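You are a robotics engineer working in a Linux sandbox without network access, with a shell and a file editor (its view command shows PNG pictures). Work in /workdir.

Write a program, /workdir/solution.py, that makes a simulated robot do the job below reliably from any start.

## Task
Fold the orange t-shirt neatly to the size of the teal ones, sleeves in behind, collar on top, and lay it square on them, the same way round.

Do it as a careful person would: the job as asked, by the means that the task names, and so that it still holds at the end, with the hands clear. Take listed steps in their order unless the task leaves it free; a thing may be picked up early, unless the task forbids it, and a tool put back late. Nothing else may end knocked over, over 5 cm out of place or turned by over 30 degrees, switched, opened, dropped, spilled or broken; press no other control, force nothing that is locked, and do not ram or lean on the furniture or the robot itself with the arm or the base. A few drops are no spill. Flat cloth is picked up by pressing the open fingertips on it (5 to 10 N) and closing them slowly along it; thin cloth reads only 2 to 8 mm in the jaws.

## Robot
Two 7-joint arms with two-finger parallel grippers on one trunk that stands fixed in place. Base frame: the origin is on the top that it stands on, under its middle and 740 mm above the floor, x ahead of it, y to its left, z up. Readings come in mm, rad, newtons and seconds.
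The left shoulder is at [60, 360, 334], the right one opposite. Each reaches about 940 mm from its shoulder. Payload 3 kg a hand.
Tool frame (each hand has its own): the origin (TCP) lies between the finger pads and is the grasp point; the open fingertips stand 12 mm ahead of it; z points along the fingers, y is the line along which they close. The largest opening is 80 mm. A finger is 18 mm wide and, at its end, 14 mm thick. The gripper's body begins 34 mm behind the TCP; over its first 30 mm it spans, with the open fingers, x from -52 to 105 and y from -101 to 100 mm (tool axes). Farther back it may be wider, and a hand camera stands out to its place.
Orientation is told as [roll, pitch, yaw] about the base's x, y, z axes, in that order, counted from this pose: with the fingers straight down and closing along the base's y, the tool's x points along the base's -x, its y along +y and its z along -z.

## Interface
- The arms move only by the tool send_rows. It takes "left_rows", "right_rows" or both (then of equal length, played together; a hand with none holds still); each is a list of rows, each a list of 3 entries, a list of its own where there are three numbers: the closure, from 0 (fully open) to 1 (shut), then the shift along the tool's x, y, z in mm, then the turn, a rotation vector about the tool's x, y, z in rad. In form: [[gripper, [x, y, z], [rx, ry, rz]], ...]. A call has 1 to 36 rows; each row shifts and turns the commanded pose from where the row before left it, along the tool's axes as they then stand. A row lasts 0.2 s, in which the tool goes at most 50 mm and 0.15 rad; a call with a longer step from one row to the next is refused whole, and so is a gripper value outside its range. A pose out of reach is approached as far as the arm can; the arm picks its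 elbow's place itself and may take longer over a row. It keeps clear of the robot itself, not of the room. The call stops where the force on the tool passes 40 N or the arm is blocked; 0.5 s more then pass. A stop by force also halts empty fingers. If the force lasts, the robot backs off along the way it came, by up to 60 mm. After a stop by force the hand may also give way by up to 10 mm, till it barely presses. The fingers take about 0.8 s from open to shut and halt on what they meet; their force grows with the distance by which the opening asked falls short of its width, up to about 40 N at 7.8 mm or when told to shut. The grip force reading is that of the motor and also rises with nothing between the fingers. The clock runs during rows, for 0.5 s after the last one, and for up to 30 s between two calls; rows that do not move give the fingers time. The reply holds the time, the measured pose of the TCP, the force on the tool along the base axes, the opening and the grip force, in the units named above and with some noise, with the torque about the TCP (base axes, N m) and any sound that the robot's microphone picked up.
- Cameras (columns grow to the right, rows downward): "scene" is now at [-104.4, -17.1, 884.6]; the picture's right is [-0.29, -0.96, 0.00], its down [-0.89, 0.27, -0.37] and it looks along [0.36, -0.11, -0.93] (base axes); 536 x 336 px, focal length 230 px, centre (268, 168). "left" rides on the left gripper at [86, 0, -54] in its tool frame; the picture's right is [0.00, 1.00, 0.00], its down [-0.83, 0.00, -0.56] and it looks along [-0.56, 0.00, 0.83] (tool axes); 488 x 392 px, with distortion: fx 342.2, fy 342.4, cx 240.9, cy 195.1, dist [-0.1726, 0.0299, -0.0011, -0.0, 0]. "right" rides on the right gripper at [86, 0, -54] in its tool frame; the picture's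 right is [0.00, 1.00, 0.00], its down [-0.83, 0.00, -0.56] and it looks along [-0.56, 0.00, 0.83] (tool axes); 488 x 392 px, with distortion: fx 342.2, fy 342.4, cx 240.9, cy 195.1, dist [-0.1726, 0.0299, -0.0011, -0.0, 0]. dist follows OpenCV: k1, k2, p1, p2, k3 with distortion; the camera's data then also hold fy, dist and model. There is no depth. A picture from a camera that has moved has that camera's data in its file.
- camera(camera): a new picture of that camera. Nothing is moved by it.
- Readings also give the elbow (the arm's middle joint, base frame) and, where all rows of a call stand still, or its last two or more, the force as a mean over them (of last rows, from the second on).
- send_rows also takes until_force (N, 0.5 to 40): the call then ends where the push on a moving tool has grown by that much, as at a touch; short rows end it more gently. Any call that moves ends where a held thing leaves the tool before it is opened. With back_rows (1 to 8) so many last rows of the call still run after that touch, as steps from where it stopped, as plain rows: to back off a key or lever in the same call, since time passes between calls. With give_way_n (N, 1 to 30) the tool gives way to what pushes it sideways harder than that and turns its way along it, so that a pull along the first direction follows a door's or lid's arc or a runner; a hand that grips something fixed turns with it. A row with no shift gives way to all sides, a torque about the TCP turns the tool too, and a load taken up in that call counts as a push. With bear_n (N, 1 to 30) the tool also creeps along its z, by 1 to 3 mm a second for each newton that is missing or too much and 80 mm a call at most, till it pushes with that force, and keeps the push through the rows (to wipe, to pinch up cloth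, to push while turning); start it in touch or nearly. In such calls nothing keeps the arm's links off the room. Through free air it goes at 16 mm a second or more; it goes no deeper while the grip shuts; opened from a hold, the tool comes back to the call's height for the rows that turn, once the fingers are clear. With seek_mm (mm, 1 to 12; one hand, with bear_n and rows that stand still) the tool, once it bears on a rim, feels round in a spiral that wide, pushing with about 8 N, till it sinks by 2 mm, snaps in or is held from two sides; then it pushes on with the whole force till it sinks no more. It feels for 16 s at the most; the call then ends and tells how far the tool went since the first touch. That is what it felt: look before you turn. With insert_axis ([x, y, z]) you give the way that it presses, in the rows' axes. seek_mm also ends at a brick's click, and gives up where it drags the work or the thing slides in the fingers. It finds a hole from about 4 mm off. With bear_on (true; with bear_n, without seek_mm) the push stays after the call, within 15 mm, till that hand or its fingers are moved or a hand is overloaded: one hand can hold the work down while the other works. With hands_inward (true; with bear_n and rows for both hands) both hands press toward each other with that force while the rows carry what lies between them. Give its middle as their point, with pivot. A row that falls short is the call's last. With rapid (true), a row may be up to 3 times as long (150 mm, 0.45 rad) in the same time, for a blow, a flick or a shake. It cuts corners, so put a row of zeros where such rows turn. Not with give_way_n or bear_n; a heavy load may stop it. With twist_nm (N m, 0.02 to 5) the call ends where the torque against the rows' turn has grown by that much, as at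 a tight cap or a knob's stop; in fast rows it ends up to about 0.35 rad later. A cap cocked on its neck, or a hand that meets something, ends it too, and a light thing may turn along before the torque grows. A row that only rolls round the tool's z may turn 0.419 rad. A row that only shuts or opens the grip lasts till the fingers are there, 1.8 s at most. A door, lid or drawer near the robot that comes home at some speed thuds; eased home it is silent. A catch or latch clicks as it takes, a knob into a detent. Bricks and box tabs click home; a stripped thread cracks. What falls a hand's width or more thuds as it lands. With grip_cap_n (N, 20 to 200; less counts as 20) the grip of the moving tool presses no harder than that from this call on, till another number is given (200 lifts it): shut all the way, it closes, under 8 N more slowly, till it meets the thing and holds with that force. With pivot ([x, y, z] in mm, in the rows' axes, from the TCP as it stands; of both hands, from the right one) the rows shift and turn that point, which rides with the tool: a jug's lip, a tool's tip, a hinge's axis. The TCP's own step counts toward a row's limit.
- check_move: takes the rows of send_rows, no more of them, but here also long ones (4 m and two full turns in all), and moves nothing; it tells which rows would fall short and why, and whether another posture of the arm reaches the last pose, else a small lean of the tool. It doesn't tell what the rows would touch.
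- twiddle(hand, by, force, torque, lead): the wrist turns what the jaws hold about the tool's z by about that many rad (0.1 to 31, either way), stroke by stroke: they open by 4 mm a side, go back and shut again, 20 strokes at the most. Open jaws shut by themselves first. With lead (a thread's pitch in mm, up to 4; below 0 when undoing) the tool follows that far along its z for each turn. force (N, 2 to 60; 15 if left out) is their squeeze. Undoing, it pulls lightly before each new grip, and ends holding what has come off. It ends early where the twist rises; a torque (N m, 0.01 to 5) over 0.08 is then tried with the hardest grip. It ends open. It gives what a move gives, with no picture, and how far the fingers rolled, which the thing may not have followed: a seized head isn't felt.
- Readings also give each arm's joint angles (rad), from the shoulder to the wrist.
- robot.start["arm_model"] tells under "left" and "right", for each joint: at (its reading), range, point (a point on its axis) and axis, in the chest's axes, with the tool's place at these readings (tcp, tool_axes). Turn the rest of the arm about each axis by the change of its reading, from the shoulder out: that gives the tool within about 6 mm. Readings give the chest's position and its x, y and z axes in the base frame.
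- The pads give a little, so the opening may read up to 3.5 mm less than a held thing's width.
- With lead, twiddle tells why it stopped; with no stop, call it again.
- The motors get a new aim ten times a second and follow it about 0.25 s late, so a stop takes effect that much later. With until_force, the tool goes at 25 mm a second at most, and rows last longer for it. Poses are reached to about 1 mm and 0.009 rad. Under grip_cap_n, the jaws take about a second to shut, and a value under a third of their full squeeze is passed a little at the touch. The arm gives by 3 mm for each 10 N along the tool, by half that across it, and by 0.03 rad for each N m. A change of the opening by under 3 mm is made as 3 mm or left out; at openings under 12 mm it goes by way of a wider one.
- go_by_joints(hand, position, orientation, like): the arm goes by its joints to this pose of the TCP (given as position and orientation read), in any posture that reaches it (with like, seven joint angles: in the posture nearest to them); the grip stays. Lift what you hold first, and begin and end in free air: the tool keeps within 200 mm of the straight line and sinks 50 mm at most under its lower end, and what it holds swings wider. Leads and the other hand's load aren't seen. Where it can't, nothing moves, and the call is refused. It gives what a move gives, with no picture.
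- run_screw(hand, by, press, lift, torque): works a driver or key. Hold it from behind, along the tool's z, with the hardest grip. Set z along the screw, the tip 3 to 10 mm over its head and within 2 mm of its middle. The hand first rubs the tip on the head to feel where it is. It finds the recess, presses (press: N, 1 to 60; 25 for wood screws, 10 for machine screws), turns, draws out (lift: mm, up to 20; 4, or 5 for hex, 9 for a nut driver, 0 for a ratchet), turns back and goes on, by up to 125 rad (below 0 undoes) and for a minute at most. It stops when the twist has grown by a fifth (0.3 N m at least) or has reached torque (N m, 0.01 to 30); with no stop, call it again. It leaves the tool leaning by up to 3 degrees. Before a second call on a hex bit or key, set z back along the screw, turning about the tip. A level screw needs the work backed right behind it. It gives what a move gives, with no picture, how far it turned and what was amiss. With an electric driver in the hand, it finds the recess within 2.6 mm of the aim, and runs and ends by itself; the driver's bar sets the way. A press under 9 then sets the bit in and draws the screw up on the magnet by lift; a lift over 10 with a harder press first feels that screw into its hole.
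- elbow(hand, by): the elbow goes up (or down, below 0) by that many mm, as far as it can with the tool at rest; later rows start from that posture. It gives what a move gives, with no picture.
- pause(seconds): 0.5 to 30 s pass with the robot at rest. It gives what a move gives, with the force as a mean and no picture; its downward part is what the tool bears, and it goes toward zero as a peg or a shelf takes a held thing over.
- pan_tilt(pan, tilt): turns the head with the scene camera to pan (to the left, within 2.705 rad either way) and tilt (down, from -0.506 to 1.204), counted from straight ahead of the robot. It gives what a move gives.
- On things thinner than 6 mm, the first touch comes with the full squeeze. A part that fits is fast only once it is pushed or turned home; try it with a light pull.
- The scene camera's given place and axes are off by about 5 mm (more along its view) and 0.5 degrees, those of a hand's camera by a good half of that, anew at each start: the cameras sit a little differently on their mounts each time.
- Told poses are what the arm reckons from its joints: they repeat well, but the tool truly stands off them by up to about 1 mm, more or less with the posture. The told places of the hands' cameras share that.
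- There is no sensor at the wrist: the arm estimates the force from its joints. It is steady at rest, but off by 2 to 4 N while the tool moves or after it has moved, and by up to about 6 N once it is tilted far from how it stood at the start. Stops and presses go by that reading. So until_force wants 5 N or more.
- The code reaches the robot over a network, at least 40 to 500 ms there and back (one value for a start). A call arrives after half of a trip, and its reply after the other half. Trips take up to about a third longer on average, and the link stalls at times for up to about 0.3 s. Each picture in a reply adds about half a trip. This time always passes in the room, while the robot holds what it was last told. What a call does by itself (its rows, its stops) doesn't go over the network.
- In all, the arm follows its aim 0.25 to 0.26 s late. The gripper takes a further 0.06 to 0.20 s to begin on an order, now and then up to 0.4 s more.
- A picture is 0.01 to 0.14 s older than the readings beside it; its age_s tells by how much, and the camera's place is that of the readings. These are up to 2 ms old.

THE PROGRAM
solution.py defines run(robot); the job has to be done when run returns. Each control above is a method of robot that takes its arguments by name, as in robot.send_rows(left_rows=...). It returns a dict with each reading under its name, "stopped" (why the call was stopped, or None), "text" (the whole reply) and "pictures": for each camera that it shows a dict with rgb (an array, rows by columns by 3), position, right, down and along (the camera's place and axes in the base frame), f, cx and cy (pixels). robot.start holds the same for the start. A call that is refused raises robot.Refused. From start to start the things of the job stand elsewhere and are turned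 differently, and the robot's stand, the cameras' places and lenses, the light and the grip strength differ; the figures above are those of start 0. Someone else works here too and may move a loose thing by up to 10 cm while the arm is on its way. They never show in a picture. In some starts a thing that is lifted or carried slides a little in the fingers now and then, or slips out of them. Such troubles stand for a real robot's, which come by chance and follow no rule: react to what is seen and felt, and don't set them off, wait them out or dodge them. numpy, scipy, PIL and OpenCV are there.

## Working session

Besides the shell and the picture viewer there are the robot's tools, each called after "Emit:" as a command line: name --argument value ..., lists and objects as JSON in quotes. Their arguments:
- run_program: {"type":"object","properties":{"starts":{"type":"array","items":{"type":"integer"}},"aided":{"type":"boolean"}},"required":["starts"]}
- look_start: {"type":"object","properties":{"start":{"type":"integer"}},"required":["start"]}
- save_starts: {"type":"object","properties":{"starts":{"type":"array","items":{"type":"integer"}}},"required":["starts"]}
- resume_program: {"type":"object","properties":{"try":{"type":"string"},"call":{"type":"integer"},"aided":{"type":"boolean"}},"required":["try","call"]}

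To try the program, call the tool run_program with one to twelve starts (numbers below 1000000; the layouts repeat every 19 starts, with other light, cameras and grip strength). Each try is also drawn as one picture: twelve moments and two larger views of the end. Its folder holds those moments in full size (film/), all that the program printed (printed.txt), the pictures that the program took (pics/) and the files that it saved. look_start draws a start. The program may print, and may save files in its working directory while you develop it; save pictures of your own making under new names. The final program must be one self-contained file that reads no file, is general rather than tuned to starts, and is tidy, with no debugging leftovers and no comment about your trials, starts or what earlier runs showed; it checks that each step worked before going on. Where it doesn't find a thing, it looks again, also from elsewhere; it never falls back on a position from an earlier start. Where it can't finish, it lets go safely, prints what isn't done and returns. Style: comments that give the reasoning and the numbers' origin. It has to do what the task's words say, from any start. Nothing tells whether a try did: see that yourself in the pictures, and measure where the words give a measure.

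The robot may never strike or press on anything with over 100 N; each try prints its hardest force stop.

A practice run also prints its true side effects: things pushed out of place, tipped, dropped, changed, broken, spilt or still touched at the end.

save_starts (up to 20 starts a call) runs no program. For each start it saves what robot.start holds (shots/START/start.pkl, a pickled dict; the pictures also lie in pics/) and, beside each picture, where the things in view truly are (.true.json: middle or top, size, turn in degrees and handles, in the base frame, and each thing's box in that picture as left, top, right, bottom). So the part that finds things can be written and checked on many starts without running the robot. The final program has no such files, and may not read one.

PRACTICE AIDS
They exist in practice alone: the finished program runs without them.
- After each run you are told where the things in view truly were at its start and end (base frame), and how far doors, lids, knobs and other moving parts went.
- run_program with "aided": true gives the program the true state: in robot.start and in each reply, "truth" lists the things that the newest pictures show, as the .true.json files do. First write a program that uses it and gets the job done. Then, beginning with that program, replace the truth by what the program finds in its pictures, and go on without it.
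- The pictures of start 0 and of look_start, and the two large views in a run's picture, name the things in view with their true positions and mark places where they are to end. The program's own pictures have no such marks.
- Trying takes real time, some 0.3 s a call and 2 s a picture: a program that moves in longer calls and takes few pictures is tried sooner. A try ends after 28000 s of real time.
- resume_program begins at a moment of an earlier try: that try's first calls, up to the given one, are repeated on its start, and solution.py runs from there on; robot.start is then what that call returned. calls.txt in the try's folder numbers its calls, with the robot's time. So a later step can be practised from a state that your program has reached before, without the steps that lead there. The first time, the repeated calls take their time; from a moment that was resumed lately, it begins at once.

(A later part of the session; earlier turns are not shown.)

```bash
cd /workdir; grep -B14 -A3 "has no len" runs/071_start136/log.txt | head -60; wc -l src/*.py; cat src/g_main.py; cat src/mk.sh; cat src/z_dev.py; cat src/t13.py
```

```text
send t=656.9 r=6459 l [198   1  49] F0 g3.8 u56 q[ 0.5  0.2  0.6  2.7 -0.6  0.2  0. ] r [ 198 -200   49] F-3 g2.7 u6 q[ 1.1  0.1 -0.5  2.9  0.6  0.8 -1.5] 
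send t=658.4 r=6480 l [198   1  49] F-1 g43.7 u56 q[ 0.5  0.2  0.6  2.7 -0.6  0.2  0. ] 
send t=659.9 r=6497 l [208  21 139] F-0 g43.8 u-80 q[ 0.4 -0.2  0.9  2.8  0.4  0.5 -0.7] 
send t=661.8 r=6524 r [ 246 -360   59] F-3 g2.7 u4 q[ 0.8  0.1 -0.8  2.9  0.1  0.9 -1.6] 
jump t=665.1 r=6564 l [423 -40 440] F0 g43.8 u61 q[0.5 0.3 0.2 1.4 0.3 1.9 0.8] 
hem [107. 321.] 46 0.024
jump t=671.1 r=6640 l [334 -70 130] F0 g43.8 u26 q[ 1.   0.2  0.   2.4 -0.   0.6 -2. ] 
send t=673.6 r=6674 l [334 -70  15] F1 g36.2 u77 q[ 1.   0.5  0.   2.3 -0.1  0.3 -2. ] 
send t=675.2 r=6692 l [334 -70   2] F2 g36.3 u83 q[ 1.   0.5  0.   2.3 -0.1  0.3 -2. ] 
send t=676.5 r=6707 l [334 -70   2] F8 g36.2 u84 q[ 0.9  0.5  0.   2.3 -0.1  0.3 -2. ] 
SHUT 1.5 left joints allow a turn about the tool's z of: [2.443, -4.712] | hardest press of base, trunk or arm so far: 39 N | stops so far: 2, the hardest at 40 N
send t=678.0 r=6732 l [333 -71   2] F7 g3.4 u83 q[ 1.   0.5  0.   2.3 -0.1  0.3 -2. ] 
send t=682.9 r=6805 l [401  22 330] F-1 g3.2 u-33 q[ 1.2 -0.2 -0.4  2.3 -0.1  1.1 -0.7] r [ 399 -222  329] F-2 g2.6 u-132 q[ 0.9 -0.6 -0.4  2.6 -0.3  1.1 -1. ] 
send t=685.6 r=6831 l [430  46 520] F0 g3.2 u-38 q[ 1.2 -0.2 -0.4  1.8 -0.1  1.6 -0.8] r [ 429 -248  519] F-2 g2.6 u-122 q[ 0.9 -0.6 -0.4  2.1 -0.2  1.6 -1.1] 
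TROUBLE object of type 'int' has no len() Traceback (most recent call last):
  File "solution.py", line 1625, in run
    faults, on_pile = fold(arms, table, sliding, tries > 0), True
                      ~~~~^^^^^^^^^^^^^^^^^^^^^^^^^^^^^^^^^
--
  File "solution.py", line 519, in yielding
    self.move(ways, pace, **options)
    ~~~~~~~~~^^^^^^^^^^^^^^^^^^^^^^^
  File "solution.py", line 436, in move
    self.last = self.robot.send_rows(**{hand + "_rows": self._rows(hand, s) for hand, s in part.items()},
                ~~~~~~~~~~~~~~~~~~~~^^^^^^^^^^^^^^^^^^^^^^^^^^^^^^^^^^^^^^^^^^^^^^^^^^^^^^^^^^^^^^^^^^^^^
                                     **options)
                                     ^^^^^^^^^^
  File "solution.py", line 1662, in g
    if n=='send_rows' and all(len(v)==1 and v[0][0]==1 for v in k.values()): log('SHUT %.1f'%(L['time']-t0), ' | '.join(l[:200] for l in L['text'].split('\n') if not l.startswith(('left_','right_','chest','head','time')))[:500])
                          ~~~^^^^^^^^^^^^^^^^^^^^^^^^^^^^^^^^^^^^^^^^^^^^^^
  File "solution.py", line 1662, in <genexpr>
    if n=='send_rows' and all(len(v)==1 and v[0][0]==1 for v in k.values()): log('SHUT %.1f'%(L['time']-t0), ' | '.join(l[:200] for l in L['text'].split('\n') if not l.startswith(('left_','right_','chest','head','time')))[:500])
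                              ~~~^^^
TypeError: object of type 'int' has no len()

send t=689.7 r=6873 l [431  61 520] F0 g44.0 u-39 q[ 1.2 -0.3 -0.5  1.8 -0.1  1.6 -0.8] 
send t=690.8 r=6883 l [440 101 519] F-1 g44.0 u-49 q[ 1.2 -0.3 -0.5  1.9 -0.2  1.6 -0.8] 
jump t=694.2 r=6916 l [440 480 320] F-0 g44.0 u-144 q[-0.3 -0.5 -0.   2.5 -0.   1.1 -0.8] 
send t=698.7 r=6972 r [ 330 -266   59] F-1 g2.7 u-9 q[ 0.8  0.  -0.5  2.9 -0.   0.4 -1.2] 
send t=700.2 r=6987 r [ 330 -265   59] F-1 g44.2 u-9 q[ 0.8  0.  -0.5  2.9 -0.   0.4 -1.2] 
send t=701.8 r=7004 r [ 330 -266  151] F-2 g44.2 u-95 q[ 0.7 -0.4 -0.5  2.9 -0.2  0.8 -1.1] 
ATTEMPT 2 701.8 ["object of type 'int' has no len()"]
== home
jump t=704.6 r=7009 r [ 440 -480  320] F-1 g44.2 u-143 q[-0.3 -0.5 -0.   2.5  0.   1.1 -0.8] 
   131 src/a_base.py
   232 src/b_see.py
   202 src/c_arms.py
  1647 src/core.py
   424 src/d_spread.py
   286 src/e_fold.py
   280 src/f_slide.py
    92 src/g_main.py
     1 src/t0.py
    23 src/t1.py
    21 src/t10.py
    51 src/t11.py
    38 src/t12.py
    10 src/t13.py
     8 src/t2.py
    22 src/t3.py
    21 src/t4.py
    24 src/t5.py
    27 src/t6.py
    17 src/t7.py
    11 src/t8.py
    39 src/t9.py
    29 src/z_dev.py
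  3636 total

# ------------------------------------------------------------------ the job

TRIES = 5


def put_down(arms, table):
    """Free both hands, leaving the shirt on the table."""
    carrier = [hand for hand in SIDE if arms.holds(hand) and arms.aim[hand][0][2] > 60][-1:]
    for hand in SIDE:
        if hand not in carrier:
            arms.yielding({hand: [(None, None, 44.0)]})
            arms.yielding({hand: [(arms.aim[hand][0] + [10, SIDE[hand] * 40, 90 * (arms.aim[hand][0][2] < 200)],)]})
    for hand in carrier:
        arms.park(other(hand))
        x, y = min(table.edge - 140, 330), table.lane + 30 * SIDE[hand]
        axes = tool_axes(yaw=SIDE[hand] * CAMERA_OUT)
        arms.yielding({hand: [(tip, eased(hand, tip, axes)) for tip in
                              (vec(max(x, 300), y, 560), vec(x, y + 80, 480), vec(x, y - 120, 60))]})
        arms.yielding({hand: [(None, None, 44.0)]})
        arms.rise(hand)


def fold(arms, table, sliding, anew):
    """One try, from a heap to the folded shirt on the pile; returns its faults."""
    spreading, folding = Spreading(arms, table), Folding(arms, table)
    if anew:
        again(arms, spreading.drag_aside)
        table.find_pile()
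        log('== aside')
    if sliding.lack() > 0:
        table.cloth_outline = table.find_shirt()[1].outline
        sliding.out_of_lane()
        log('== out')
    spreading.run()
    log('== flat')
    folding.fold_sleeves()
    log('== sleeves')
    sliding.beside(folding.neck)
    error = folding.head_error()
    if norm(error) > 25:  # more than that camera errs: the pile has been moved
        table.find_pile()
        sliding.beside(folding.neck)
        error = folding.head_error()
    log('== beside')
    again(arms, folding.take_shoulders)
    folding.lay_lower_half(error)
    folding.lay_upper_half()
    folding.stroke(32)
    faults = folding.faults()
    if faults and not any("side" in fault for fault in faults):  # a curl or a wave may need a closer stroke
        folding.stroke(28)
        faults = folding.faults()
    return faults


def run(robot):
    arms = Arms(Spy(robot))
    table = Table(arms)
    sliding = Sliding(arms, table)
    try:
        table.survey()
    except Trouble as trouble:
        print("The shirt is not folded:", trouble)
        return
    log('edge', table.edge, table.free_edge, table.lane, table.pile.middle)
    for tries in range(TRIES):
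        last = tries == TRIES - 1 or arms.last["time"] > LATE
        try:
            faults, on_pile = fold(arms, table, sliding, tries > 0), True
        except Exception as trouble:
            faults, on_pile = [str(trouble)], False
            log('TROUBLE', trouble, '' if isinstance(trouble, Trouble) else __import__('traceback').format_exc()); arms.picture('scene')
            put_down(arms, table)
        log('ATTEMPT', tries, arms.last['time'], faults)
        if last or not faults:
            break
    for fault in faults:
        print("The shirt is not neatly folded on the pile:", fault)
    try:
        if sliding.touched and not on_pile:
            again(arms, Spreading(arms, table).drag_aside)
            table.cloth_outline = table.find_shirt()[1].outline
            table.find_pile()
        sliding.home(on_pile)
        log('== home')
    except (Trouble, robot.Refused) as trouble:
        print("The pile is not back in its place:", trouble)
        log('TROUBLE', trouble)
        put_down(arms, table)
    for hand in SIDE:
        arms.park(hand)
cd /workdir/src; cat [a-y]_*.py > core.py; cat core.py z_dev.py $1 > ../solution.py; python -m py_compile ../solution.py

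# ---- development only
import time as _t
def log(*a):
    with open('log.txt','a') as f: print(*a,file=f)
class Spy:
    def __init__(s,r): s._r=r; s.start=r.start; s.Refused=r.Refused; s.t0=_t.time()
    def __getattr__(s,n):
        f=getattr(s._r,n)
        def g(**k):
            t0=getattr(s,'_t',0) if '_t' in s.__dict__ else 0
            try: L=f(**k)
            except s._r.Refused as e: log('REFUSED',n,k.get('hand'),np.round(k.get('position',0)),str(e)[:160]); raise
            if 'time' in L: s._t=L['time']
            if n=='send_rows' and all(len(v)==1 and v[0][0]==1 for v in k.values()): log('SHUT %.1f'%(L['time']-t0), ' | '.join(l[:200] for l in L['text'].split('\n') if not l.startswith(('left_','right_','chest','head','time')))[:500])
            if n=='camera':
                for t in L.get('truth') or []:
                    if 'orange' in t['name']: log('pic',k['camera'],[[int(x) for x in p] for p in t['own_corners']],t['neck'],t['lies_open'],t['top_z'])
                    elif 'teal' in t['name']: log('  teal',t['centre'],t['yaw'])
            elif n=='check_move':
                if 'every row is in reach' not in L['text']: log('CANT',L['text'][:250].replace('\n',' '))
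            else:
                hs=[h for h in SIDE if h+'_rows' in k or k.get('hand')==h]
                def one(h):
                    q=L[h+'_joint angles']; R=tool_axes(*L[h+'_orientation'])
                    return '%s %s F%.0f g%.1f u%.0f q%s'%(h[0],np.round(vec(*L[h+'_position'])+12*R[:,2]).astype(int),L[h+'_ft_force'][2],L[h+'_finger_gap'],-10+316*np.sin(q[1])*np.cos(q[0]),np.round(q,1))
                log('jump' if n=='go_by_joints' else n[:4],'t=%.1f r=%.0f'%(L['time'],_t.time()-s.t0),*map(one,hs),(L['stopped'] or '')[:90],*[l[:230] for l in L['text'].split('\n') if 'short' in l])
            return L
        return g
LATE=430
_fold=fold
def fold(arms, table, sliding, anew):
    y=table.home[1]
    if y<340 and y>0 and not hasattr(Folding,'_ns'):
        Folding._ns=Folding.neaten_side
        def ns(self,outward):
            self.overhang(outward); self.tuck(outward,30); return self._ns(outward)
        Folding.neaten_side=ns
    return _fold(arms, table, sliding, anew or 395<y<500)
```

```bash
cd /workdir; cat src/d_spread.py
```

```text
# ------------------------------------------------------------- the table

# The flat shirt, as its pictures measure it: from the collar to the hem, across
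# the body, and between the places where two hands pinch its cuffs.
LENGTH, WIDTH, CUFF_SPAN = 450.0, 320.0, 430.0
PILE_TOP = 42.0  # two shirts of 21 mm
AHEAD = vec(1, 0)


class Table:
    """What is known of the place of work, and the ways to look at it."""

    def __init__(self, arms):
        self.arms = arms
        self.edge, self.free_edge, self.wall = 480.0, False, np.inf
        self.pile = self.home = None
        self.cloth_outline = np.zeros((0, 2))  # as last seen
        self.side = 1    # of the pile: left or right
        self.lane = 0.0  # y of the line along which the shirt is laid out

    def view_from(self, hand, x, y, z, height=3.0):
        """Look straight down from a hand; a pitch of 0.59 undoes its camera's slant."""
        arms = self.arms
        if not arms.holds(other(hand)):
            arms.park(other(hand))
        # The fingers go 105 mm beyond the place, out of the way; the camera stands 35 mm short of them.
        swing = heading(vec(x, y) - SHOULDER[hand])
        yaw = swing if SIDE[hand] * swing > 0 else 0.0
        out = max(norm(vec(x, y) + 105 * way(yaw) - SHOULDER[hand]), 340)
        tip = vec(*(SHOULDER[hand] + out * unit(vec(x, y) + 105 * way(yaw) - SHOULDER[hand])), z)
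        axes = tool_axes(pitch=0.59, yaw=yaw)
        if norm(arms.pose(hand)[0] - tip) > 30 and not arms.jump(hand, tip, axes):
            arms.park(hand)
            arms.jump(hand, tip, axes)
        return View(arms.picture(hand), height)

    def cloth_in(self, view):
        return Patch(view.orange & (PLACES[..., 0] > -120) & (PLACES[..., 0] < self.edge + 40))

    def look(self, hand, y=None, height=3.0):
        """A view of the whole lane, and the shirt in it."""
        view = self.view_from(hand, max(self.edge - 175, 215), self.lane if y is None else y, 440, height)
        cloth = self.cloth_in(view)
        if cloth.area < 8000:
            raise Trouble("the shirt is not where it was laid")
        self.cloth_outline = cloth.outline
        return view, cloth

    def trim_camera(self, view):
        """Look again from the same place, turned by a quarter: a camera that is off shows the heap elsewhere."""
        arms, first = self.arms, view.picture
        height = arms.aim["right"][0][2]
        yaws = heading(first["down"]) + vec(1.5, -1.2, 1.0, -0.8)
        if not any(arms.jump("right", (*(first["position"][:2] + 35 * way(yaw)), height), tool_axes(pitch=0.59, yaw=yaw))
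                   for yaw in yaws):
            return view
        view, second = View(arms.picture("right")), view
        axes = [np.array([v.picture["right"][:2], v.picture["down"][:2]]).T for v in (view, second)]
        error = np.linalg.solve(axes[0] - axes[1], self.cloth_in(view).middle - self.cloth_in(second).middle)
        log('trim', error)
        if norm(error) > 10:  # no mount is that far off: the heap has been moved
            return view
        arms.trim["right"] = -error
        return View(arms.picture("right"))

    def floor(self, place):
        return PILE_TOP if self.pile.outside(place) < 0 else 0.0

    def find_shirt(self):
        """Search the table, then look from right above, where a heap's height doesn't shift its outline."""
        for hand, y in (("right", 0), ("right", -250), ("left", 300), ("left", 560)):
            cloth = self.cloth_in(self.view_from(hand, 270, y, 440))
            if cloth.area > 8000:
                hand = "right" if cloth.middle[1] < 230 else "left"
                view = self.view_from(hand, max(cloth.middle[0], 195), cloth.middle[1],
                                      380 + 60 * (cloth.area > 45000), 3 + self.floor(cloth.middle))
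                if hand == "right" and hand not in self.arms.trim and not self.floor(cloth.middle):
                    view = self.trim_camera(view)
                return view, self.cloth_in(view)
        raise Trouble("the orange shirt is nowhere to be seen")

    def find_pile(self, expected=None, loaded=False):
        """Search from where it should be, until a view from above shows all of it."""
        tries = [vec(300, 430), vec(180, 600), vec(280, 100), vec(250, -200), vec(300, -430)]
        if self.pile:
            tries.insert(0, self.pile.middle)
        if expected is not None:
            tries.insert(0, expected[:2])
        for place in tries:
            for _ in range(2):
                view = self.view_from("left" if place[1] > 60 else "right", *place, 400, PILE_TOP - 10 + 15 * loaded)
                teal = Patch(view.teal | view.orange & loaded)
                if teal.area < 4000:
                    break
                whole = view.seen[morph(teal.mask, cv2.MORPH_DILATE, 6)].all()
                if whole and teal.area > 27000 and norm(teal.middle - place) < 130:
                    self.pile = Box(teal, -way(expected[2]) if expected is not None else self.pile and self.pile.top)
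                    if loaded:  # the orange collar hides the teal one's hollow and shifts the middle
                        self.pile.middle -= np.clip((self.pile.length - 215) / 2, 0, 15) * self.pile.top
                    return
                place = teal.middle
        raise Trouble("the teal shirts are nowhere to be seen")

    def farthest_pile(self):
        """The x up to which the pile's middle is safe.

        Far over a free edge the lower shirt would droop; but to pass an arm's foot, the
        pile needs x = 290. Before a wall, a hand needs room behind it, and things stand there.
        """
        return float(np.clip(290, self.edge - 88, self.edge - 56)) if self.free_edge else self.edge - 150

    def survey(self):
        """Find the pile, the table's far edge, and a lane with room for the sleeves."""
        self.arms.robot.pan_tilt(pan=0.0, tilt=1.15)
        for hand, (tip, _) in self.arms.aim.items():  # a hand may start close to a wall
            if tip[0] > 480:
                self.arms.yielding({hand: [((480, tip[1], max(tip[2], 250)),)]})
        self.find_pile()
        self.home = pose_of(self.pile)
        view = self.view_from("right", 290, 0, 440, 0)
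        self.edge, self.free_edge = View(self.arms.picture("scene"), 0).far_edge()
        closer, free = view.far_edge()  # the head's camera errs by up to 25 mm
        self.edge = closer if free and abs(closer - self.edge) < 45 else self.edge - 20
        if not self.free_edge:
            self.wall, self.edge = self.edge, self.edge - 100  # the gripper's body has to stay off the wall
        # Both hands work best before the robot's middle, so the lane leaves that to the pile,
        # as far as the table is deep enough for an arm to work right before its own shoulder.
        self.side = 1 if self.pile.middle[1] > 0 else -1
        self.lane = -self.side * float(np.interp(self.edge, [350, 400, 450, 490], [0, 35, 60, 100]))

    def check_unmoved(self, hand, cloth, place):
        """The hovering hand has to see the cloth around a place as it was seen before."""
        view = View(self.arms.picture(hand))
        near = view.seen & (np.linalg.norm(PLACES - place, axis=-1) < 50) & (view.light > np.log(45))
        near &= ~morph(cloth.mask, cv2.MORPH_GRADIENT, 10)
        if near.sum() > 100 and np.mean(view.orange[near] != cloth.mask[near]) > 0.3:
            raise Missed("the shirt has been moved")


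def again(arms, step, *values):
    """Do a step that begins with a look; after a missed pinch, let go and do it anew."""
    free = [hand for hand in SIDE if not arms.holds(hand)]
    for _ in range(2):
        try:
            return step(*values)
        except Missed:
            arms.let_go([hand for hand in free if arms.aim[hand][0][2] < 100])
    return step(*values)


def side_by_side(arms, points, origin, turn=0.0, rolls=(0.0, 0.0), tilt=0.0):
    """Waypoints (along, half span, height, least lean) for two hands that close along a line.

    The line starts at `origin` and heads by `turn`. The cameras point outward;
    `rolls` part the left and the right wrist over a narrow span, and the left
    hand is higher than the right one by `tilt`.
    """
    ways, ahead = {hand: [] for hand in SIDE}, way(turn)
    last = {hand: arms.aim[hand][0] for hand in SIDE}
    for along, half, height, *least in points:
        goal = {hand: vec(*(along * ahead + side * half * left_of(ahead)), height + side * tilt / 2) + origin
                for hand, side in SIDE.items()}
        count = int(np.ceil(max(max(norm(goal[h] - last[h]) for h in SIDE), 1) / 108))
        for (hand, side), roll in zip(SIDE.items(), rolls):
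            upright = lean(side * left_of(ahead), roll) @ tool_axes(yaw=turn + side * CAMERA_OUT)
            for part in np.arange(1, count + 1) / count:
                tip = last[hand] + (goal[hand] - last[hand]) * part
                ways[hand].append((tip, eased(hand, tip, upright, ahead, *least)))
        last = goal
    return ways


# ------------------------------------------------- from a heap to a flat shirt

HIGH = 520.0  # of two hands from which the shirt hangs clear of the table, whatever they hold


class Spreading:
    """Cuff, other cuff, hem: each hold shows the corners for the next one."""

    def __init__(self, arms, table):
        self.arms, self.table = arms, table
        self.misses = 0
        self.origin = (0, table.lane, 0)

    def run(self):
        """Hung by its cuffs, the shirt has to face away from the robot; then it will come to lie on its front."""
        arms = self.arms
        again(arms, self.take_loose_corner)
        held = self.draw_out()
        by_cuffs = again(arms, self.take_other_cuff, held)
        if not by_cuffs:
            self.take_far_end()
        half, shape, kite = self.hang(CUFF_SPAN / 2 if by_cuffs else None)
        if by_cuffs and kite is None and shape.area > 82000:  # hanging open, it shows about 100000 mm2
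            self.lay_down(half, 365)  # the hem hangs up to that far under the cuffs
            arms.let_go(SIDE)
        else:
            self.walk(half, shape, kite)
        self.lay_by_hem(again(arms, self.take_hem))

    def take(self, hand, cloth, place, across, opening):
        self.arms.hover(hand, place, across)
        self.table.check_unmoved(hand, cloth, place)
        self.arms.pinch({hand: place}, opening, self.table.floor(place))

    def take_corner(self, hand, cloth, corner):
        """Pinch across the last 16 mm of a corner (more after a miss), so that no other layer comes along.

        A fingertip that stands on a thick fold would pass over the thin corner,
        so the hand is turned till both stand as far from the cloth as they can.
        """
        inward = cloth.inward(corner, 30)
        place, room = corner + (7 + 5 * self.misses) * inward, ndimage.distance_transform_edt(~cloth.mask)
        room -= ndimage.distance_transform_edt(cloth.mask)

        def clearance(across):
            return min(at(room, place + u * across + v * left_of(across)) for u in (-32, -20, 20, 32) for v in (-9, 9))

        ways = [way(heading(inward) + np.pi / 2 + turn) for turn in (0, 0.1, -0.1, 0.2, -0.2, 0.3, -0.3, 0.4, -0.4)]
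        self.misses = min(self.misses + 1, 3)
        self.take(hand, cloth, place, max(ways, key=clearance), 36)
        self.misses = 0

    def take_outermost(self, hand, view, cloth, reach):
        """Of the corners on the table, take the one with the most `reach`; stitches, the mark of a cuff or the hem, count 12 mm."""
        reach = np.where(cloth.outline[:, 0] < self.table.edge - 12, reach, -1e3)
        score = reach + 250 * np.minimum(ndimage.maximum_filter1d(stitching(view, cloth), 29, mode="wrap"), 0.05)
        corners = list(cloth.corners())
        if reach[corners].max(initial=-1e3) < reach.max() - 40:  # the far end is blunt
            corners.append(np.argmax(reach))
        for corner in sorted(corners, key=lambda corner: -score[corner])[:4]:
            try:
                return self.take_corner(hand, cloth, cloth.outline[corner])
            except OutOfReach:
                self.misses = 0
        raise Trouble("no corner of the shirt is within reach")

    def take_loose_corner(self):
        view, cloth = self.table.find_shirt()
        self.take_outermost("right", view, cloth, np.linalg.norm(cloth.outline - cloth.middle, axis=1))

    def take_extreme(self, hand, y, direction):
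        view, cloth = self.table.look(hand, y)
        self.take_outermost(hand, view, cloth, cloth.outline @ direction)

    def draw_out(self):
        """Hang the shirt from the right hand and drag it out along the table into a wedge."""
        arms, table = self.arms, self.table
        x, lane = min(table.edge - 140, 330), max(table.lane, -70)
        start, end = vec(x, lane + 120, 500), vec(min(table.edge - 70, 340), lane - 300, 60)
        top = vec(max(x, 300), lane + 70, 570)  # from a cuff to the far hem corner is 535 mm
        points = [(tip, eased("right", tip, tool_axes(yaw=np.pi / 2 - 0.25))) for tip in (top, start, (start + end) / 2, end)]
        arms.carry({"right": [(arms.aim["right"][0] + [0, 0, 110],), points[0], (None, None, None, 3)] + points[1:]}, 42)
        return end[:2]

    def drag_aside(self):
        """Pull the shirt off the pile, or out of whatever state a failed try left, by a pinch well inside it."""
        arms, table = self.arms, self.table
        _, cloth = table.find_shirt()
        depth = CELL * ndimage.distance_transform_edt(cloth.mask & (PLACES[..., 0] < table.edge))
        level = np.minimum(depth, abs(table.pile.outside(PLACES)) - 10)  # both fingers on the pile, or off it
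        places = places_of(level >= min(level.max(), 35))
        place = places[np.argmin(np.linalg.norm(places - [300, table.lane], axis=1))]
        arms.park("left")
        arms.hover("right", place, AHEAD)
        arms.move({"right": [((*place, table.floor(place) + 55), None, 50.0)]})
        # How many layers lie here is not known, so the touch is felt for.
        arms.yielding({"right": [((*place, table.floor(place) + 1),)]}, 10, until_force=8)
        arms.shut(["right"])
        self.draw_out()
        arms.let_go(["right"])

    def take_other_cuff(self, held):
        """A shirt that was dragged by a cuff may lie open: the print about 240 mm from
        the hand, and the other cuff as far beyond it on the collar's side."""
        view, cloth = self.table.look("left", held[1] + 340)
        kite, tail = view.kite(cloth)
        log('wedge', kite, tail)
        if tail is None or abs(tail[0]) < 0.7 or not 195 < norm(kite - held) < 300:
            return False
        corner = cloth.extreme(vec(-0.8 * np.sign(tail[0]), 1))
        if norm(corner - kite) < 185:  # the sleeve has rolled under
            return False
        inward = cloth.inward(corner, 35)
        self.take("left", cloth, corner + 15 * inward, inward, 34)
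        return True

    def take_far_end(self):
        """Drag the wedge on till all of it slides, and take the corner that then trails alone."""
        arms, table = self.arms, self.table
        tip, axes = arms.aim["right"]
        more = np.clip(2 * (table.cloth_outline[:, 1].max() - table.lane), 0, 200)
        arms.carry({"right": [(tip + [0, -more / 2, more / 4], axes), (tip + [0, -more, 10], axes)]})
        again(arms, self.take_extreme, "left", tip[1] + 340 - 0.7 * more, vec(0, 1))

    def span(self):
        return norm(self.arms.aim["left"][0] - self.arms.aim["right"][0])

    def hang(self, half=None):
        """Stretch the shirt between the hands till its top hardly sags, and look at it with the head.

        Returns the half span, the shirt's shape (in z and y), and the print's place
        if that faces the robot. The print's blue is far cooler than the cloth.
        """
        arms, lane = self.arms, self.table.lane
        x = min(self.table.edge + (60 if self.table.free_edge else -30), 430)
        half, tight = half or np.clip(self.span() / 2 - 8, 100, 235), False
        arms.carry(side_by_side(arms, [(x - 30, max(half - 25, 95), 330)], self.origin), 42)
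        for tries in range(4):
            arms.carry(side_by_side(arms, [(x, half, HIGH)] * 4, self.origin), 42)
            view = upright_view(arms.picture("scene"), x)
            shape = Patch(view.orange & (abs(PLACES[..., 1] - lane) < half + 60) & (PLACES[..., 0] > -10))
            if shape.area < 10000:
                raise Trouble("the shirt does not hang between the hands")
            sag = HIGH - shape.points[abs(shape.points[:, 1] - lane) < 20, 0].max(initial=HIGH - 150)
            taut = min(np.hypot(half, sag) - 10, 235)
            if tight or tries == 3 or taut < half + 8:
                break
            arms.yielding(side_by_side(arms, [(x, taut, HIGH)], self.origin), until_force=9)
            tight = bool(arms.last["stopped"])
            half = self.span() / 2 - 12 * tight
        blue = places_of(morph(shape.mask, cv2.MORPH_CLOSE, 20) & (view.warmth < np.median(view.warmth[shape.mask]) - 1.25))
        log('hang', round(half), round(sag), tries, shape.extreme(-AHEAD).round(), shape.area, len(blue))
        return half, shape, blue.mean(0) if len(blue) > 15 else None

    def walk(self, half, shape, kite):
        """Open out a shirt that two hands hold anywhere, till its hem lies open and the right way up.

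        What hangs lowest is a single corner, and the hand nearer to it changes to it.
        That leads to a cuff and the opposite end of the hem, and then to both cuffs.
        If the print then faces the robot, the right hand changes to the hem's left end,
        from where the same steps lead to the cuffs the other way round. No hand keeps
        its hold for more than two steps, as it may have caught a second layer.
        """
        arms, table, changed = self.arms, self.table, []
        for _ in range(12):
            lowest = shape.extreme(-AHEAD)
            self.lay_down(half, max(HIGH - lowest[0] + 30, 280))
            hand = "left" if lowest[1] > table.lane else "right"
            if kite is not None and kite[0] > HIGH - 110:
                hand = "right"
            if changed[-2:] == [hand] * 2:
                hand = other(hand)
            changed.append(hand)
            arms.let_go([hand])
            holder, y = other(hand), table.lane - SIDE[hand] * 260  # out of the way of that hand and its camera
            tip = vec(nearest_x(y) + 20, y, 60)
            arms.carry({holder: [(tip, eased(holder, tip, tool_axes(yaw=SIDE[holder] * CAMERA_OUT), AHEAD))]})
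            y = table.lane + SIDE[hand] * 60
            hem = self.hem(*table.look(hand, y))
            if hem and kite is None:
                return arms.let_go([holder])
            again(arms, self.take_extreme, hand, y, unit((1, SIDE[hand] * (-0.77 if hem else 0.15))))
            half, shape, kite = self.hang()
        raise Trouble("the shirt does not open out")

    def inward_path(self, half, length, goal):
        """Waypoints that drag a hanging cloth in till its end lies at x = goal.

        Over a free edge the end is first dipped and drawn up over it, so that it
        trails; short of a wall it is set down where it hangs.
        """
        table = self.table
        near = max(nearest_x(abs(table.lane) + half) + 30, 185)
        taut = (near, half, height_for(goal - near, length))
        if not table.free_edge:
            return [(goal, half, length - 10), (goal - 60, half, height_for(60, length) - 10), taut]
        low = max(taut[2], length - 170)
        return [(table.edge + 60, half, length - 100), (table.edge - 40, half, low - 30), taut]

    def lay_down(self, half, length):
        """Lay the hanging shirt on the table, its lowest end flat near the far edge."""
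        arms, table = self.arms, self.table
        out, x = table.edge + (60 if table.free_edge else -30), nearest_x(abs(table.lane) + 100) + 20
        path = self.inward_path(half, length, table.edge - 30)
        arms.carry(side_by_side(arms, [(out, half, length + 35)], self.origin), 42)
        arms.carry(side_by_side(arms, path + [(x + 35, min(half, 130), path[-1][2] * 0.7), (x, 100, 50)], self.origin))

    def hem(self, view, cloth):
        """The hem's two corners, if it is the shirt's far edge: straight, stitched and about its full width."""
        ends = {hand: int(np.argmax(cloth.outline @ (1.3, side))) for hand, side in SIDE.items()}
        corners = {hand: cloth.outline[end] for hand, end in ends.items()}
        hem = corners["left"] - corners["right"]
        if abs(norm(hem) - WIDTH) > 60 or abs(hem[0]) > 110:
            return None
        between = np.arange(ends["right"], ends["left"] + len(cloth.outline) * (ends["left"] < ends["right"]))
        stray = abs((cloth.outline.take(between, 0, mode="wrap") - corners["right"]) @ unit(left_of(hem))).max()
        stitched = np.median(stitching(view, cloth).take(between, mode="wrap"))  # the hem has 0.09, a fold 0.02
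        log('hem', hem.round(), round(stray), stitched.round(3))
        return corners if stray < 35 and stitched > 0.045 else None

    def take_hem(self):
        arms, table = self.arms, self.table
        view, cloth = table.look("right")
        corners = self.hem(view, cloth)
        if not corners:
            raise Trouble("the hem does not lie open")
        inward = {hand: cloth.inward(corner) for hand, corner in corners.items()}
        places = {hand: corners[hand] + 19 * inward[hand] for hand in SIDE}
        for hand in ("right", "left"):
            arms.hover(hand, places[hand], inward[hand])
        table.check_unmoved("left", cloth, places["left"])
        arms.pinch(places, 36)
        return min(norm(places["left"] - places["right"]) / 2 + 4, WIDTH / 2 - 12)

    def lay_by_hem(self, half):
        """Hang the shirt from its hem and lay it on its front, collar and sleeves flat and far.

        The table is shorter than the shirt, so the hem's end is let down in loose
        folds near the robot; the last hang will shake these out.
        """
        arms, table = self.arms, self.table
        out, goal, length = table.edge + (60 if table.free_edge else -20), table.edge - 20, LENGTH - 25
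        x = min(out, 430)
        arms.carry(side_by_side(arms, [(x, half, 120), (x, half, 510), (out, half, 500)], self.origin), 42)
        path = self.inward_path(half, length, goal)
        if table.free_edge:  # drawn low and far over the edge, the sleeves open out
            path[:2] = [(out, half, 200), (out - 90, half, 70), (max(out - 200, 270), half, 70)]
        x = nearest_x(abs(table.lane) + 120) + 10
        arms.carry(side_by_side(arms, path + [(x, 120, height_for(goal - x, length)), (x, 120, 55)], self.origin))
        arms.let_go(SIDE, 36.0)
```

```bash
cd /workdir; cat src/a_base.py src/c_arms.py; grep -n "log(" src/b_see.py
```

```text
import heapq

import cv2
import numpy as np
from scipy import ndimage
from scipy.spatial.transform import Rotation

# Lengths are in mm and angles in rad, in the base frame. A hand's place is
# that of its fingertips, which stand 12 mm ahead of the TCP.
SIDE = {"left": 1, "right": -1}
SHOULDER = {"left": np.array([60.0, 360.0]), "right": np.array([60.0, -360.0])}
TIP = 12.0
DOWN = np.diag([-1.0, 1.0, -1.0])  # tool axes with the fingers straight down
CAMERA_OUT = -np.pi / 2           # times SIDE: the yaw in the middle of the wrist's range


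class Trouble(Exception):
    """A step did not give what the next one needs."""


class Missed(Trouble):
    """A pinch failed before anything was lifted, so the step can begin anew."""


class OutOfReach(Trouble):
    """A hand has no posture for a pinch, so another place has to do."""


# ---------------------------------------------------------------- geometry

def vec(*values):
    return np.array(values, float)


def norm(v):
    return float(np.linalg.norm(v))


def unit(v):
    return np.asarray(v, float) / max(norm(v), 1e-9)


def heading(v):
    return float(np.arctan2(v[1], v[0]))


def way(angle):
    return vec(np.cos(angle), np.sin(angle))


def left_of(v):
    return vec(-v[1], v[0])


def wrap(angle):
    return (angle + np.pi) % (2 * np.pi) - np.pi


def other(hand):
    return "right" if hand == "left" else "left"


def tool_axes(roll=0.0, pitch=0.0, yaw=0.0):
    return Rotation.from_euler("xyz", [roll, pitch, yaw]).as_matrix() @ DOWN


def lean(toward, angle):
    """The turn that tips the wrist over the fingertips toward a direction."""
    return Rotation.from_rotvec(angle * vec(*left_of(toward), 0)).as_matrix()


def posture(hand, tip, axes):
    """Joint angles with the elbow up, for a wrist that leans in the arm's plane.

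    From the arm model: the last joints lie 219 mm behind the fingertips and
    88 mm aside; upper arm and forearm span 326.6 and 392.8 mm, and their
    offsets at the elbow add 0.255 and 0.467 rad.
    """
    wrist = vec(*tip) - 219 * axes[:, 2] - [*SHOULDER[hand], 334]
    swing = heading(wrist)
    tilt = np.arctan2(-axes[:2, 2] @ way(swing), -axes[2, 2])
    out, up = norm(wrist[:2]) - 88 * np.cos(tilt), wrist[2] + 88 * np.sin(tilt)
    upper, fore, span = 326.6, 392.8, np.hypot(out, up)

    def corner(a, b, opposite):
        return np.arccos(np.clip((a * a + b * b - opposite ** 2) / (2 * a * b), -1, 1))

    q4 = np.pi + 0.467 - corner(upper, fore, span)
    q2 = np.pi / 2 - np.arctan2(up, out) - corner(upper, span, fore) - 0.255
    yaw = heading(-(lean(way(swing), -tilt) @ axes)[:, 0])
    q7 = wrap(SIDE[hand] * (yaw - swing) + np.pi / 4) - np.pi / 4
    return [float(q) for q in (-SIDE[hand] * swing, q2, 0, q4, 0, np.pi - q2 - q4 + tilt, q7)]


def eased(hand, tip, axes, toward=None, least=0.0):
    """Lean the wrist away from the shoulder till the elbow (stop: 3.04) and the wrist (stop: -0.4) have room."""
    if toward is None:
        toward = unit(vec(*tip[:2]) - SHOULDER[hand])
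    for angle in np.arange(least, 0.8, 0.03):
        leaning = lean(toward, angle) @ axes
        joints = posture(hand, tip, leaning)
        if joints[3] < 2.92 and joints[5] > -0.15:
            break
    return leaning


def nearest_x(y):
    """The least x for a low hand at this y, leaning by 0.6 rad.

    The wrist, then 124 mm beyond the fingertips, has to stay 290 mm from the
    shoulder; nearer than 115 mm the gripper's body would meet the head's mast.
    """
    return max(115.0, 60 + np.sqrt(max(290 ** 2 - (360 - abs(y)) ** 2, 0)) - 124)


def trail(height, length):
    """How far behind the hands the end of a dragged cloth lies.

    The hanging part is a catenary, held taut by the friction (0.3) of the part
    that lies.
    """
    lying = np.linspace(1, length, 400)
    a = 0.3 * lying
    i = np.argmin(abs(lying + np.sqrt(height ** 2 + 2 * a * height) - length))
    return lying[i] + a[i] * np.arccosh(1 + height / a[i])


def height_for(distance, length):
    return min(range(40, int(length), 5), key=lambda z: abs(trail(z, length) - distance))


# ------------------------------------------------------------------ moving

class Arms:
    """Turns waypoints into rows and keeps track of what the hands were told."""

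    def __init__(self, robot):
        self.robot = robot
        self.last = robot.start
        self.aim = {hand: self.pose(hand) for hand in SIDE}
        self.told = {hand: self.gap(hand) if self.gap(hand) > 20 else 0.0 for hand in SIDE}
        self.trim = {}  # how far a camera is off its told place, along its right and down

    def pose(self, hand):
        axes = tool_axes(*self.last[hand + "_orientation"])
        return vec(*self.last[hand + "_position"]) + TIP * axes[:, 2], axes

    def gap(self, hand):
        return self.last[hand + "_finger_gap"]

    def holds(self, hand):
        """Shut on nothing the jaws read 0; on one fold of this cloth, over 1 mm."""
        return self.told[hand] == 0 and 0.6 < self.gap(hand) < 20

    def picture(self, camera):
        picture = dict(self.robot.camera(camera=camera)["pictures"][camera])
        shift = self.trim.get(camera, vec(0, 0)) @ [picture["right"], picture["down"]]
        picture["position"] = picture["position"] + shift
        return picture

    def _steps(self, ways, pace):
        """Cut waypoints (tip, axes, opening, least rows; None keeps) into rows."""
        now = {hand: (*self.aim[hand], self.told[hand]) for hand in ways}
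        steps = {hand: [] for hand in ways}
        for points in zip(*ways.values()):
            count, legs = 1, {}
            for hand, point in zip(ways, points):
                *goal, least = (list(point) + [None] * 3)[:4]
                tip, axes, opening = (old if new is None else new for old, new in zip(now[hand], goal))
                tip = vec(*tip)
                turn = Rotation.from_matrix(now[hand][1].T @ axes).as_rotvec()
                count = max(count, least or 1, norm(tip - now[hand][0]) / pace, norm(turn) / 0.14)
                legs[hand] = (now[hand], tip, turn, opening)
                now[hand] = (tip, axes, opening)
            count = int(np.ceil(count))
            for hand, ((tip0, axes0, opening0), tip, turn, opening) in legs.items():
                for part in np.arange(1, count + 1) / count:
                    steps[hand].append((tip0 + (tip - tip0) * part,
                                        axes0 @ Rotation.from_rotvec(turn * part).as_matrix(),
                                        opening0 + (opening - opening0) * part))
        return steps

    def _rows(self, hand, steps):
        tip0, axes0 = self.aim[hand]
        rows = []
        for tip, axes, opening in steps:
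            shift = tip - TIP * axes[:, 2] - (tip0 - TIP * axes0[:, 2])
            rows.append([float(np.clip(1 - opening / 80, 0, 1)), (axes0.T @ shift).tolist(),
                         Rotation.from_matrix(axes0.T @ axes).as_rotvec().tolist()])
            tip0, axes0 = tip, axes
        return rows

    def can(self, ways):
        steps = self._steps(ways, 1e4)
        reply = self.robot.check_move(**{hand + "_rows": self._rows(hand, s[:36]) for hand, s in steps.items()})
        return "every row is in reach" in reply["text"]

    def move(self, ways, pace=44, slack=12, **options):
        """Follow the waypoints of one hand or both, at `pace` mm a row."""
        steps = self._steps(ways, pace)
        while any(steps.values()):
            part = {hand: s[:36] for hand, s in steps.items()}
            steps = {hand: s[36:] for hand, s in steps.items()}
            self.last = self.robot.send_rows(**{hand + "_rows": self._rows(hand, s) for hand, s in part.items()},
                                             **options)
            miss = max(norm(self.pose(hand)[0] - s[-1][0]) for hand, s in part.items())
            for hand, s in part.items():
                self.aim[hand], self.told[hand] = s[-1][:2], s[-1][2]
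            if self.last["stopped"] or miss > slack:
                for hand in part:
                    self.aim[hand] = self.pose(hand)
                raise Trouble(self.last["stopped"] or "a hand fell short of its goal")

    def carry(self, ways, pace=36):
        self.move(ways, pace, slack=25)
        if not all(self.holds(hand) for hand in ways):
            raise Trouble("the cloth slipped out of the fingers")

    def rise(self, hand):
        """Get a low hand up into free air; where the arm is cramped, away from its shoulder."""
        for away in (0, 50, 110):
            tip, axes = self.aim[hand]
            if tip[2] > 100:
                return
            if away:
                self.raise_elbow(hand)
            tip = vec(*(tip[:2] + away * unit(tip[:2] - SHOULDER[hand])), 150)
            self.yielding({hand: [(tip, eased(hand, tip, axes))]})

    def raise_elbow(self, hand):
        if self.last[hand + "_elbow"][2] < 560:
            try:
                self.last = self.robot.elbow(hand=hand, by=200)
            except self.robot.Refused:
                pass

    def jump(self, hand, tip, axes):
        """Go through free air by the joints, into the elbow-up posture."""
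        self.rise(hand)
        tip = vec(*tip)
        try:
            self.last = self.robot.go_by_joints(
                hand=hand, position=(tip - TIP * axes[:, 2]).tolist(),
                orientation=Rotation.from_matrix(axes @ DOWN).as_euler("xyz").tolist(),
                like=posture(hand, tip, axes))
        except self.robot.Refused:
            return False
        there = norm(self.pose(hand)[0] - tip) < 10
        self.aim[hand] = (tip, axes) if there else self.pose(hand)
        return there

    def park(self, hand):
        """Out to the hand's own side, clear of the other arm and of its camera's view."""
        tip = vec(440, SIDE[hand] * 480, 320)
        if norm(self.pose(hand)[0] - tip) > 20:
            self.jump(hand, tip, tool_axes(yaw=-SIDE[hand] * 0.5))

    def grips(self, hand, place, across, yaw):
        """Tool axes that close level along a direction at a place, nearest to a yaw first."""
        found = []
        for turned in (heading(across) - np.pi / 2, heading(across) + np.pi / 2):
            toward = left_of(across) * np.sign(left_of(across) @ (place - SHOULDER[hand]))
            # Near the other arm's shoulder, the wrist leans away from that too.
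            beyond = place - SHOULDER[other(hand)]
            least = np.clip((290 - norm(beyond)) / 170, 0, 0.45) * (toward @ unit(beyond) > 0.5)
            axes = eased(hand, (*place, 40), tool_axes(yaw=turned), toward, least)
            joints = posture(hand, (*place, 0), axes)
            # The camera stands out 105 mm, 66 mm behind the fingertips: it has to
            # clear the table and the head's mast.
            camera = vec(*place, 0) + 105 * axes[:, 0] - 66 * axes[:, 2]
            if joints[3] < 3.0 and camera[2] > 22 and axes[2, 2] < -0.8 and -3.0 < joints[6] < 1.7:
                found.append((abs(wrap(turned - yaw)) + 9 * (norm(camera[:2]) < 110), axes))
        return [axes for _, axes in sorted(found, key=lambda pair: pair[0])]

    def hover(self, hand, place, across, yaw=None, turns=(0, 0.35, -0.35, 0.7, -0.7, 1.1, -1.1, 1.57)):
        """Bring a hand over a place, closing along a direction or as near to it as it can."""
        yaw = SIDE[hand] * CAMERA_OUT if yaw is None else yaw
        for turn in turns:
            for axes in self.grips(hand, place, way(heading(across) + turn), yaw):
                if self.jump(hand, (*place, 130), axes) and self.can({hand: [((*place, 0),)]}):
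                    return
        raise OutOfReach("the %s hand can't reach the cloth there" % hand)

    def yielding(self, ways, pace=44, **options):
        """A move in touch with the cloth, where a stop by force does no harm."""
        try:
            self.move(ways, pace, **options)
        except Trouble:
            pass

    def press(self, places, opening, floor=0.0):
        """From above: set the open fingertips on the cloth with 5 to 10 N.

        The arm gives 3 mm for 10 N, so a goal level with the table presses about
        right; where the force has not risen the hand goes a little deeper.
        """
        level = {hand: floor + 1 + 9 * abs(self.aim[hand][1][2, 0]) + opening / 2 * abs(self.aim[hand][1][2, 1])
                 for hand in places}
        self.move({hand: [((*p, level[hand] + 50), None, opening), ((*p, level[hand] + 14),)]
                   for hand, p in places.items()})
        free = {hand: self.last[hand + "_ft_force"][2] for hand in places}
        self.yielding({hand: [((*p, level[hand]), None, None, 3), (None,)] for hand, p in places.items()})
        for _ in range(2):
            light = {hand: self.last[hand + "_ft_force"][2] - free[hand] < 3 for hand in places}
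            if any(light.values()) and not self.last["stopped"]:
                self.yielding({hand: [(self.aim[hand][0] - [0, 0, 2 * light[hand]],), (None,)] for hand in places})

    def shut(self, hands):
        for _ in range(3):  # a stop by force halts the fingers, so they are told again
            self.yielding({hand: [(None, None, 0.0)] for hand in hands})
            if max(self.gap(hand) for hand in hands) < 16:
                break
        if not all(self.holds(hand) for hand in hands):
            raise Missed("a pinch came up empty")

    def pinch(self, places, opening, floor=0.0):
        self.press(places, opening, floor)
        self.shut(places)

    def scoop(self, hand, place, inward, opening, floor=0.0):
        """Pinch an edge with the inner finger standing still, so that it pins the cloth."""
        self.press({hand: place}, opening, floor)
        self.yielding({hand: [(self.aim[hand][0] + [*((opening / 2 - 6) * inward), -1], None, 12.0, 5),
                              (None, None, 0.0)]})
        if self.last["stopped"] or not self.holds(hand):
            self.shut([hand])

    def let_go(self, hands, opening=44.0):
        """Open, and rise clear of the cloth, a little toward each hand's own side."""
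        self.yielding({hand: [(None, None, opening)] for hand in hands})
        self.move({hand: [(self.aim[hand][0] + [10, SIDE[hand] * 20, 90], None, opening)] for hand in hands}, slack=40)


144:        red, green, blue = np.moveaxis(np.log(cv2.GaussianBlur(self.rgb, (0, 0), 0.6) + 4), -1, 0)
206:    red = np.log(sample(view.picture, inside, 3)[..., 0] + 4)
```

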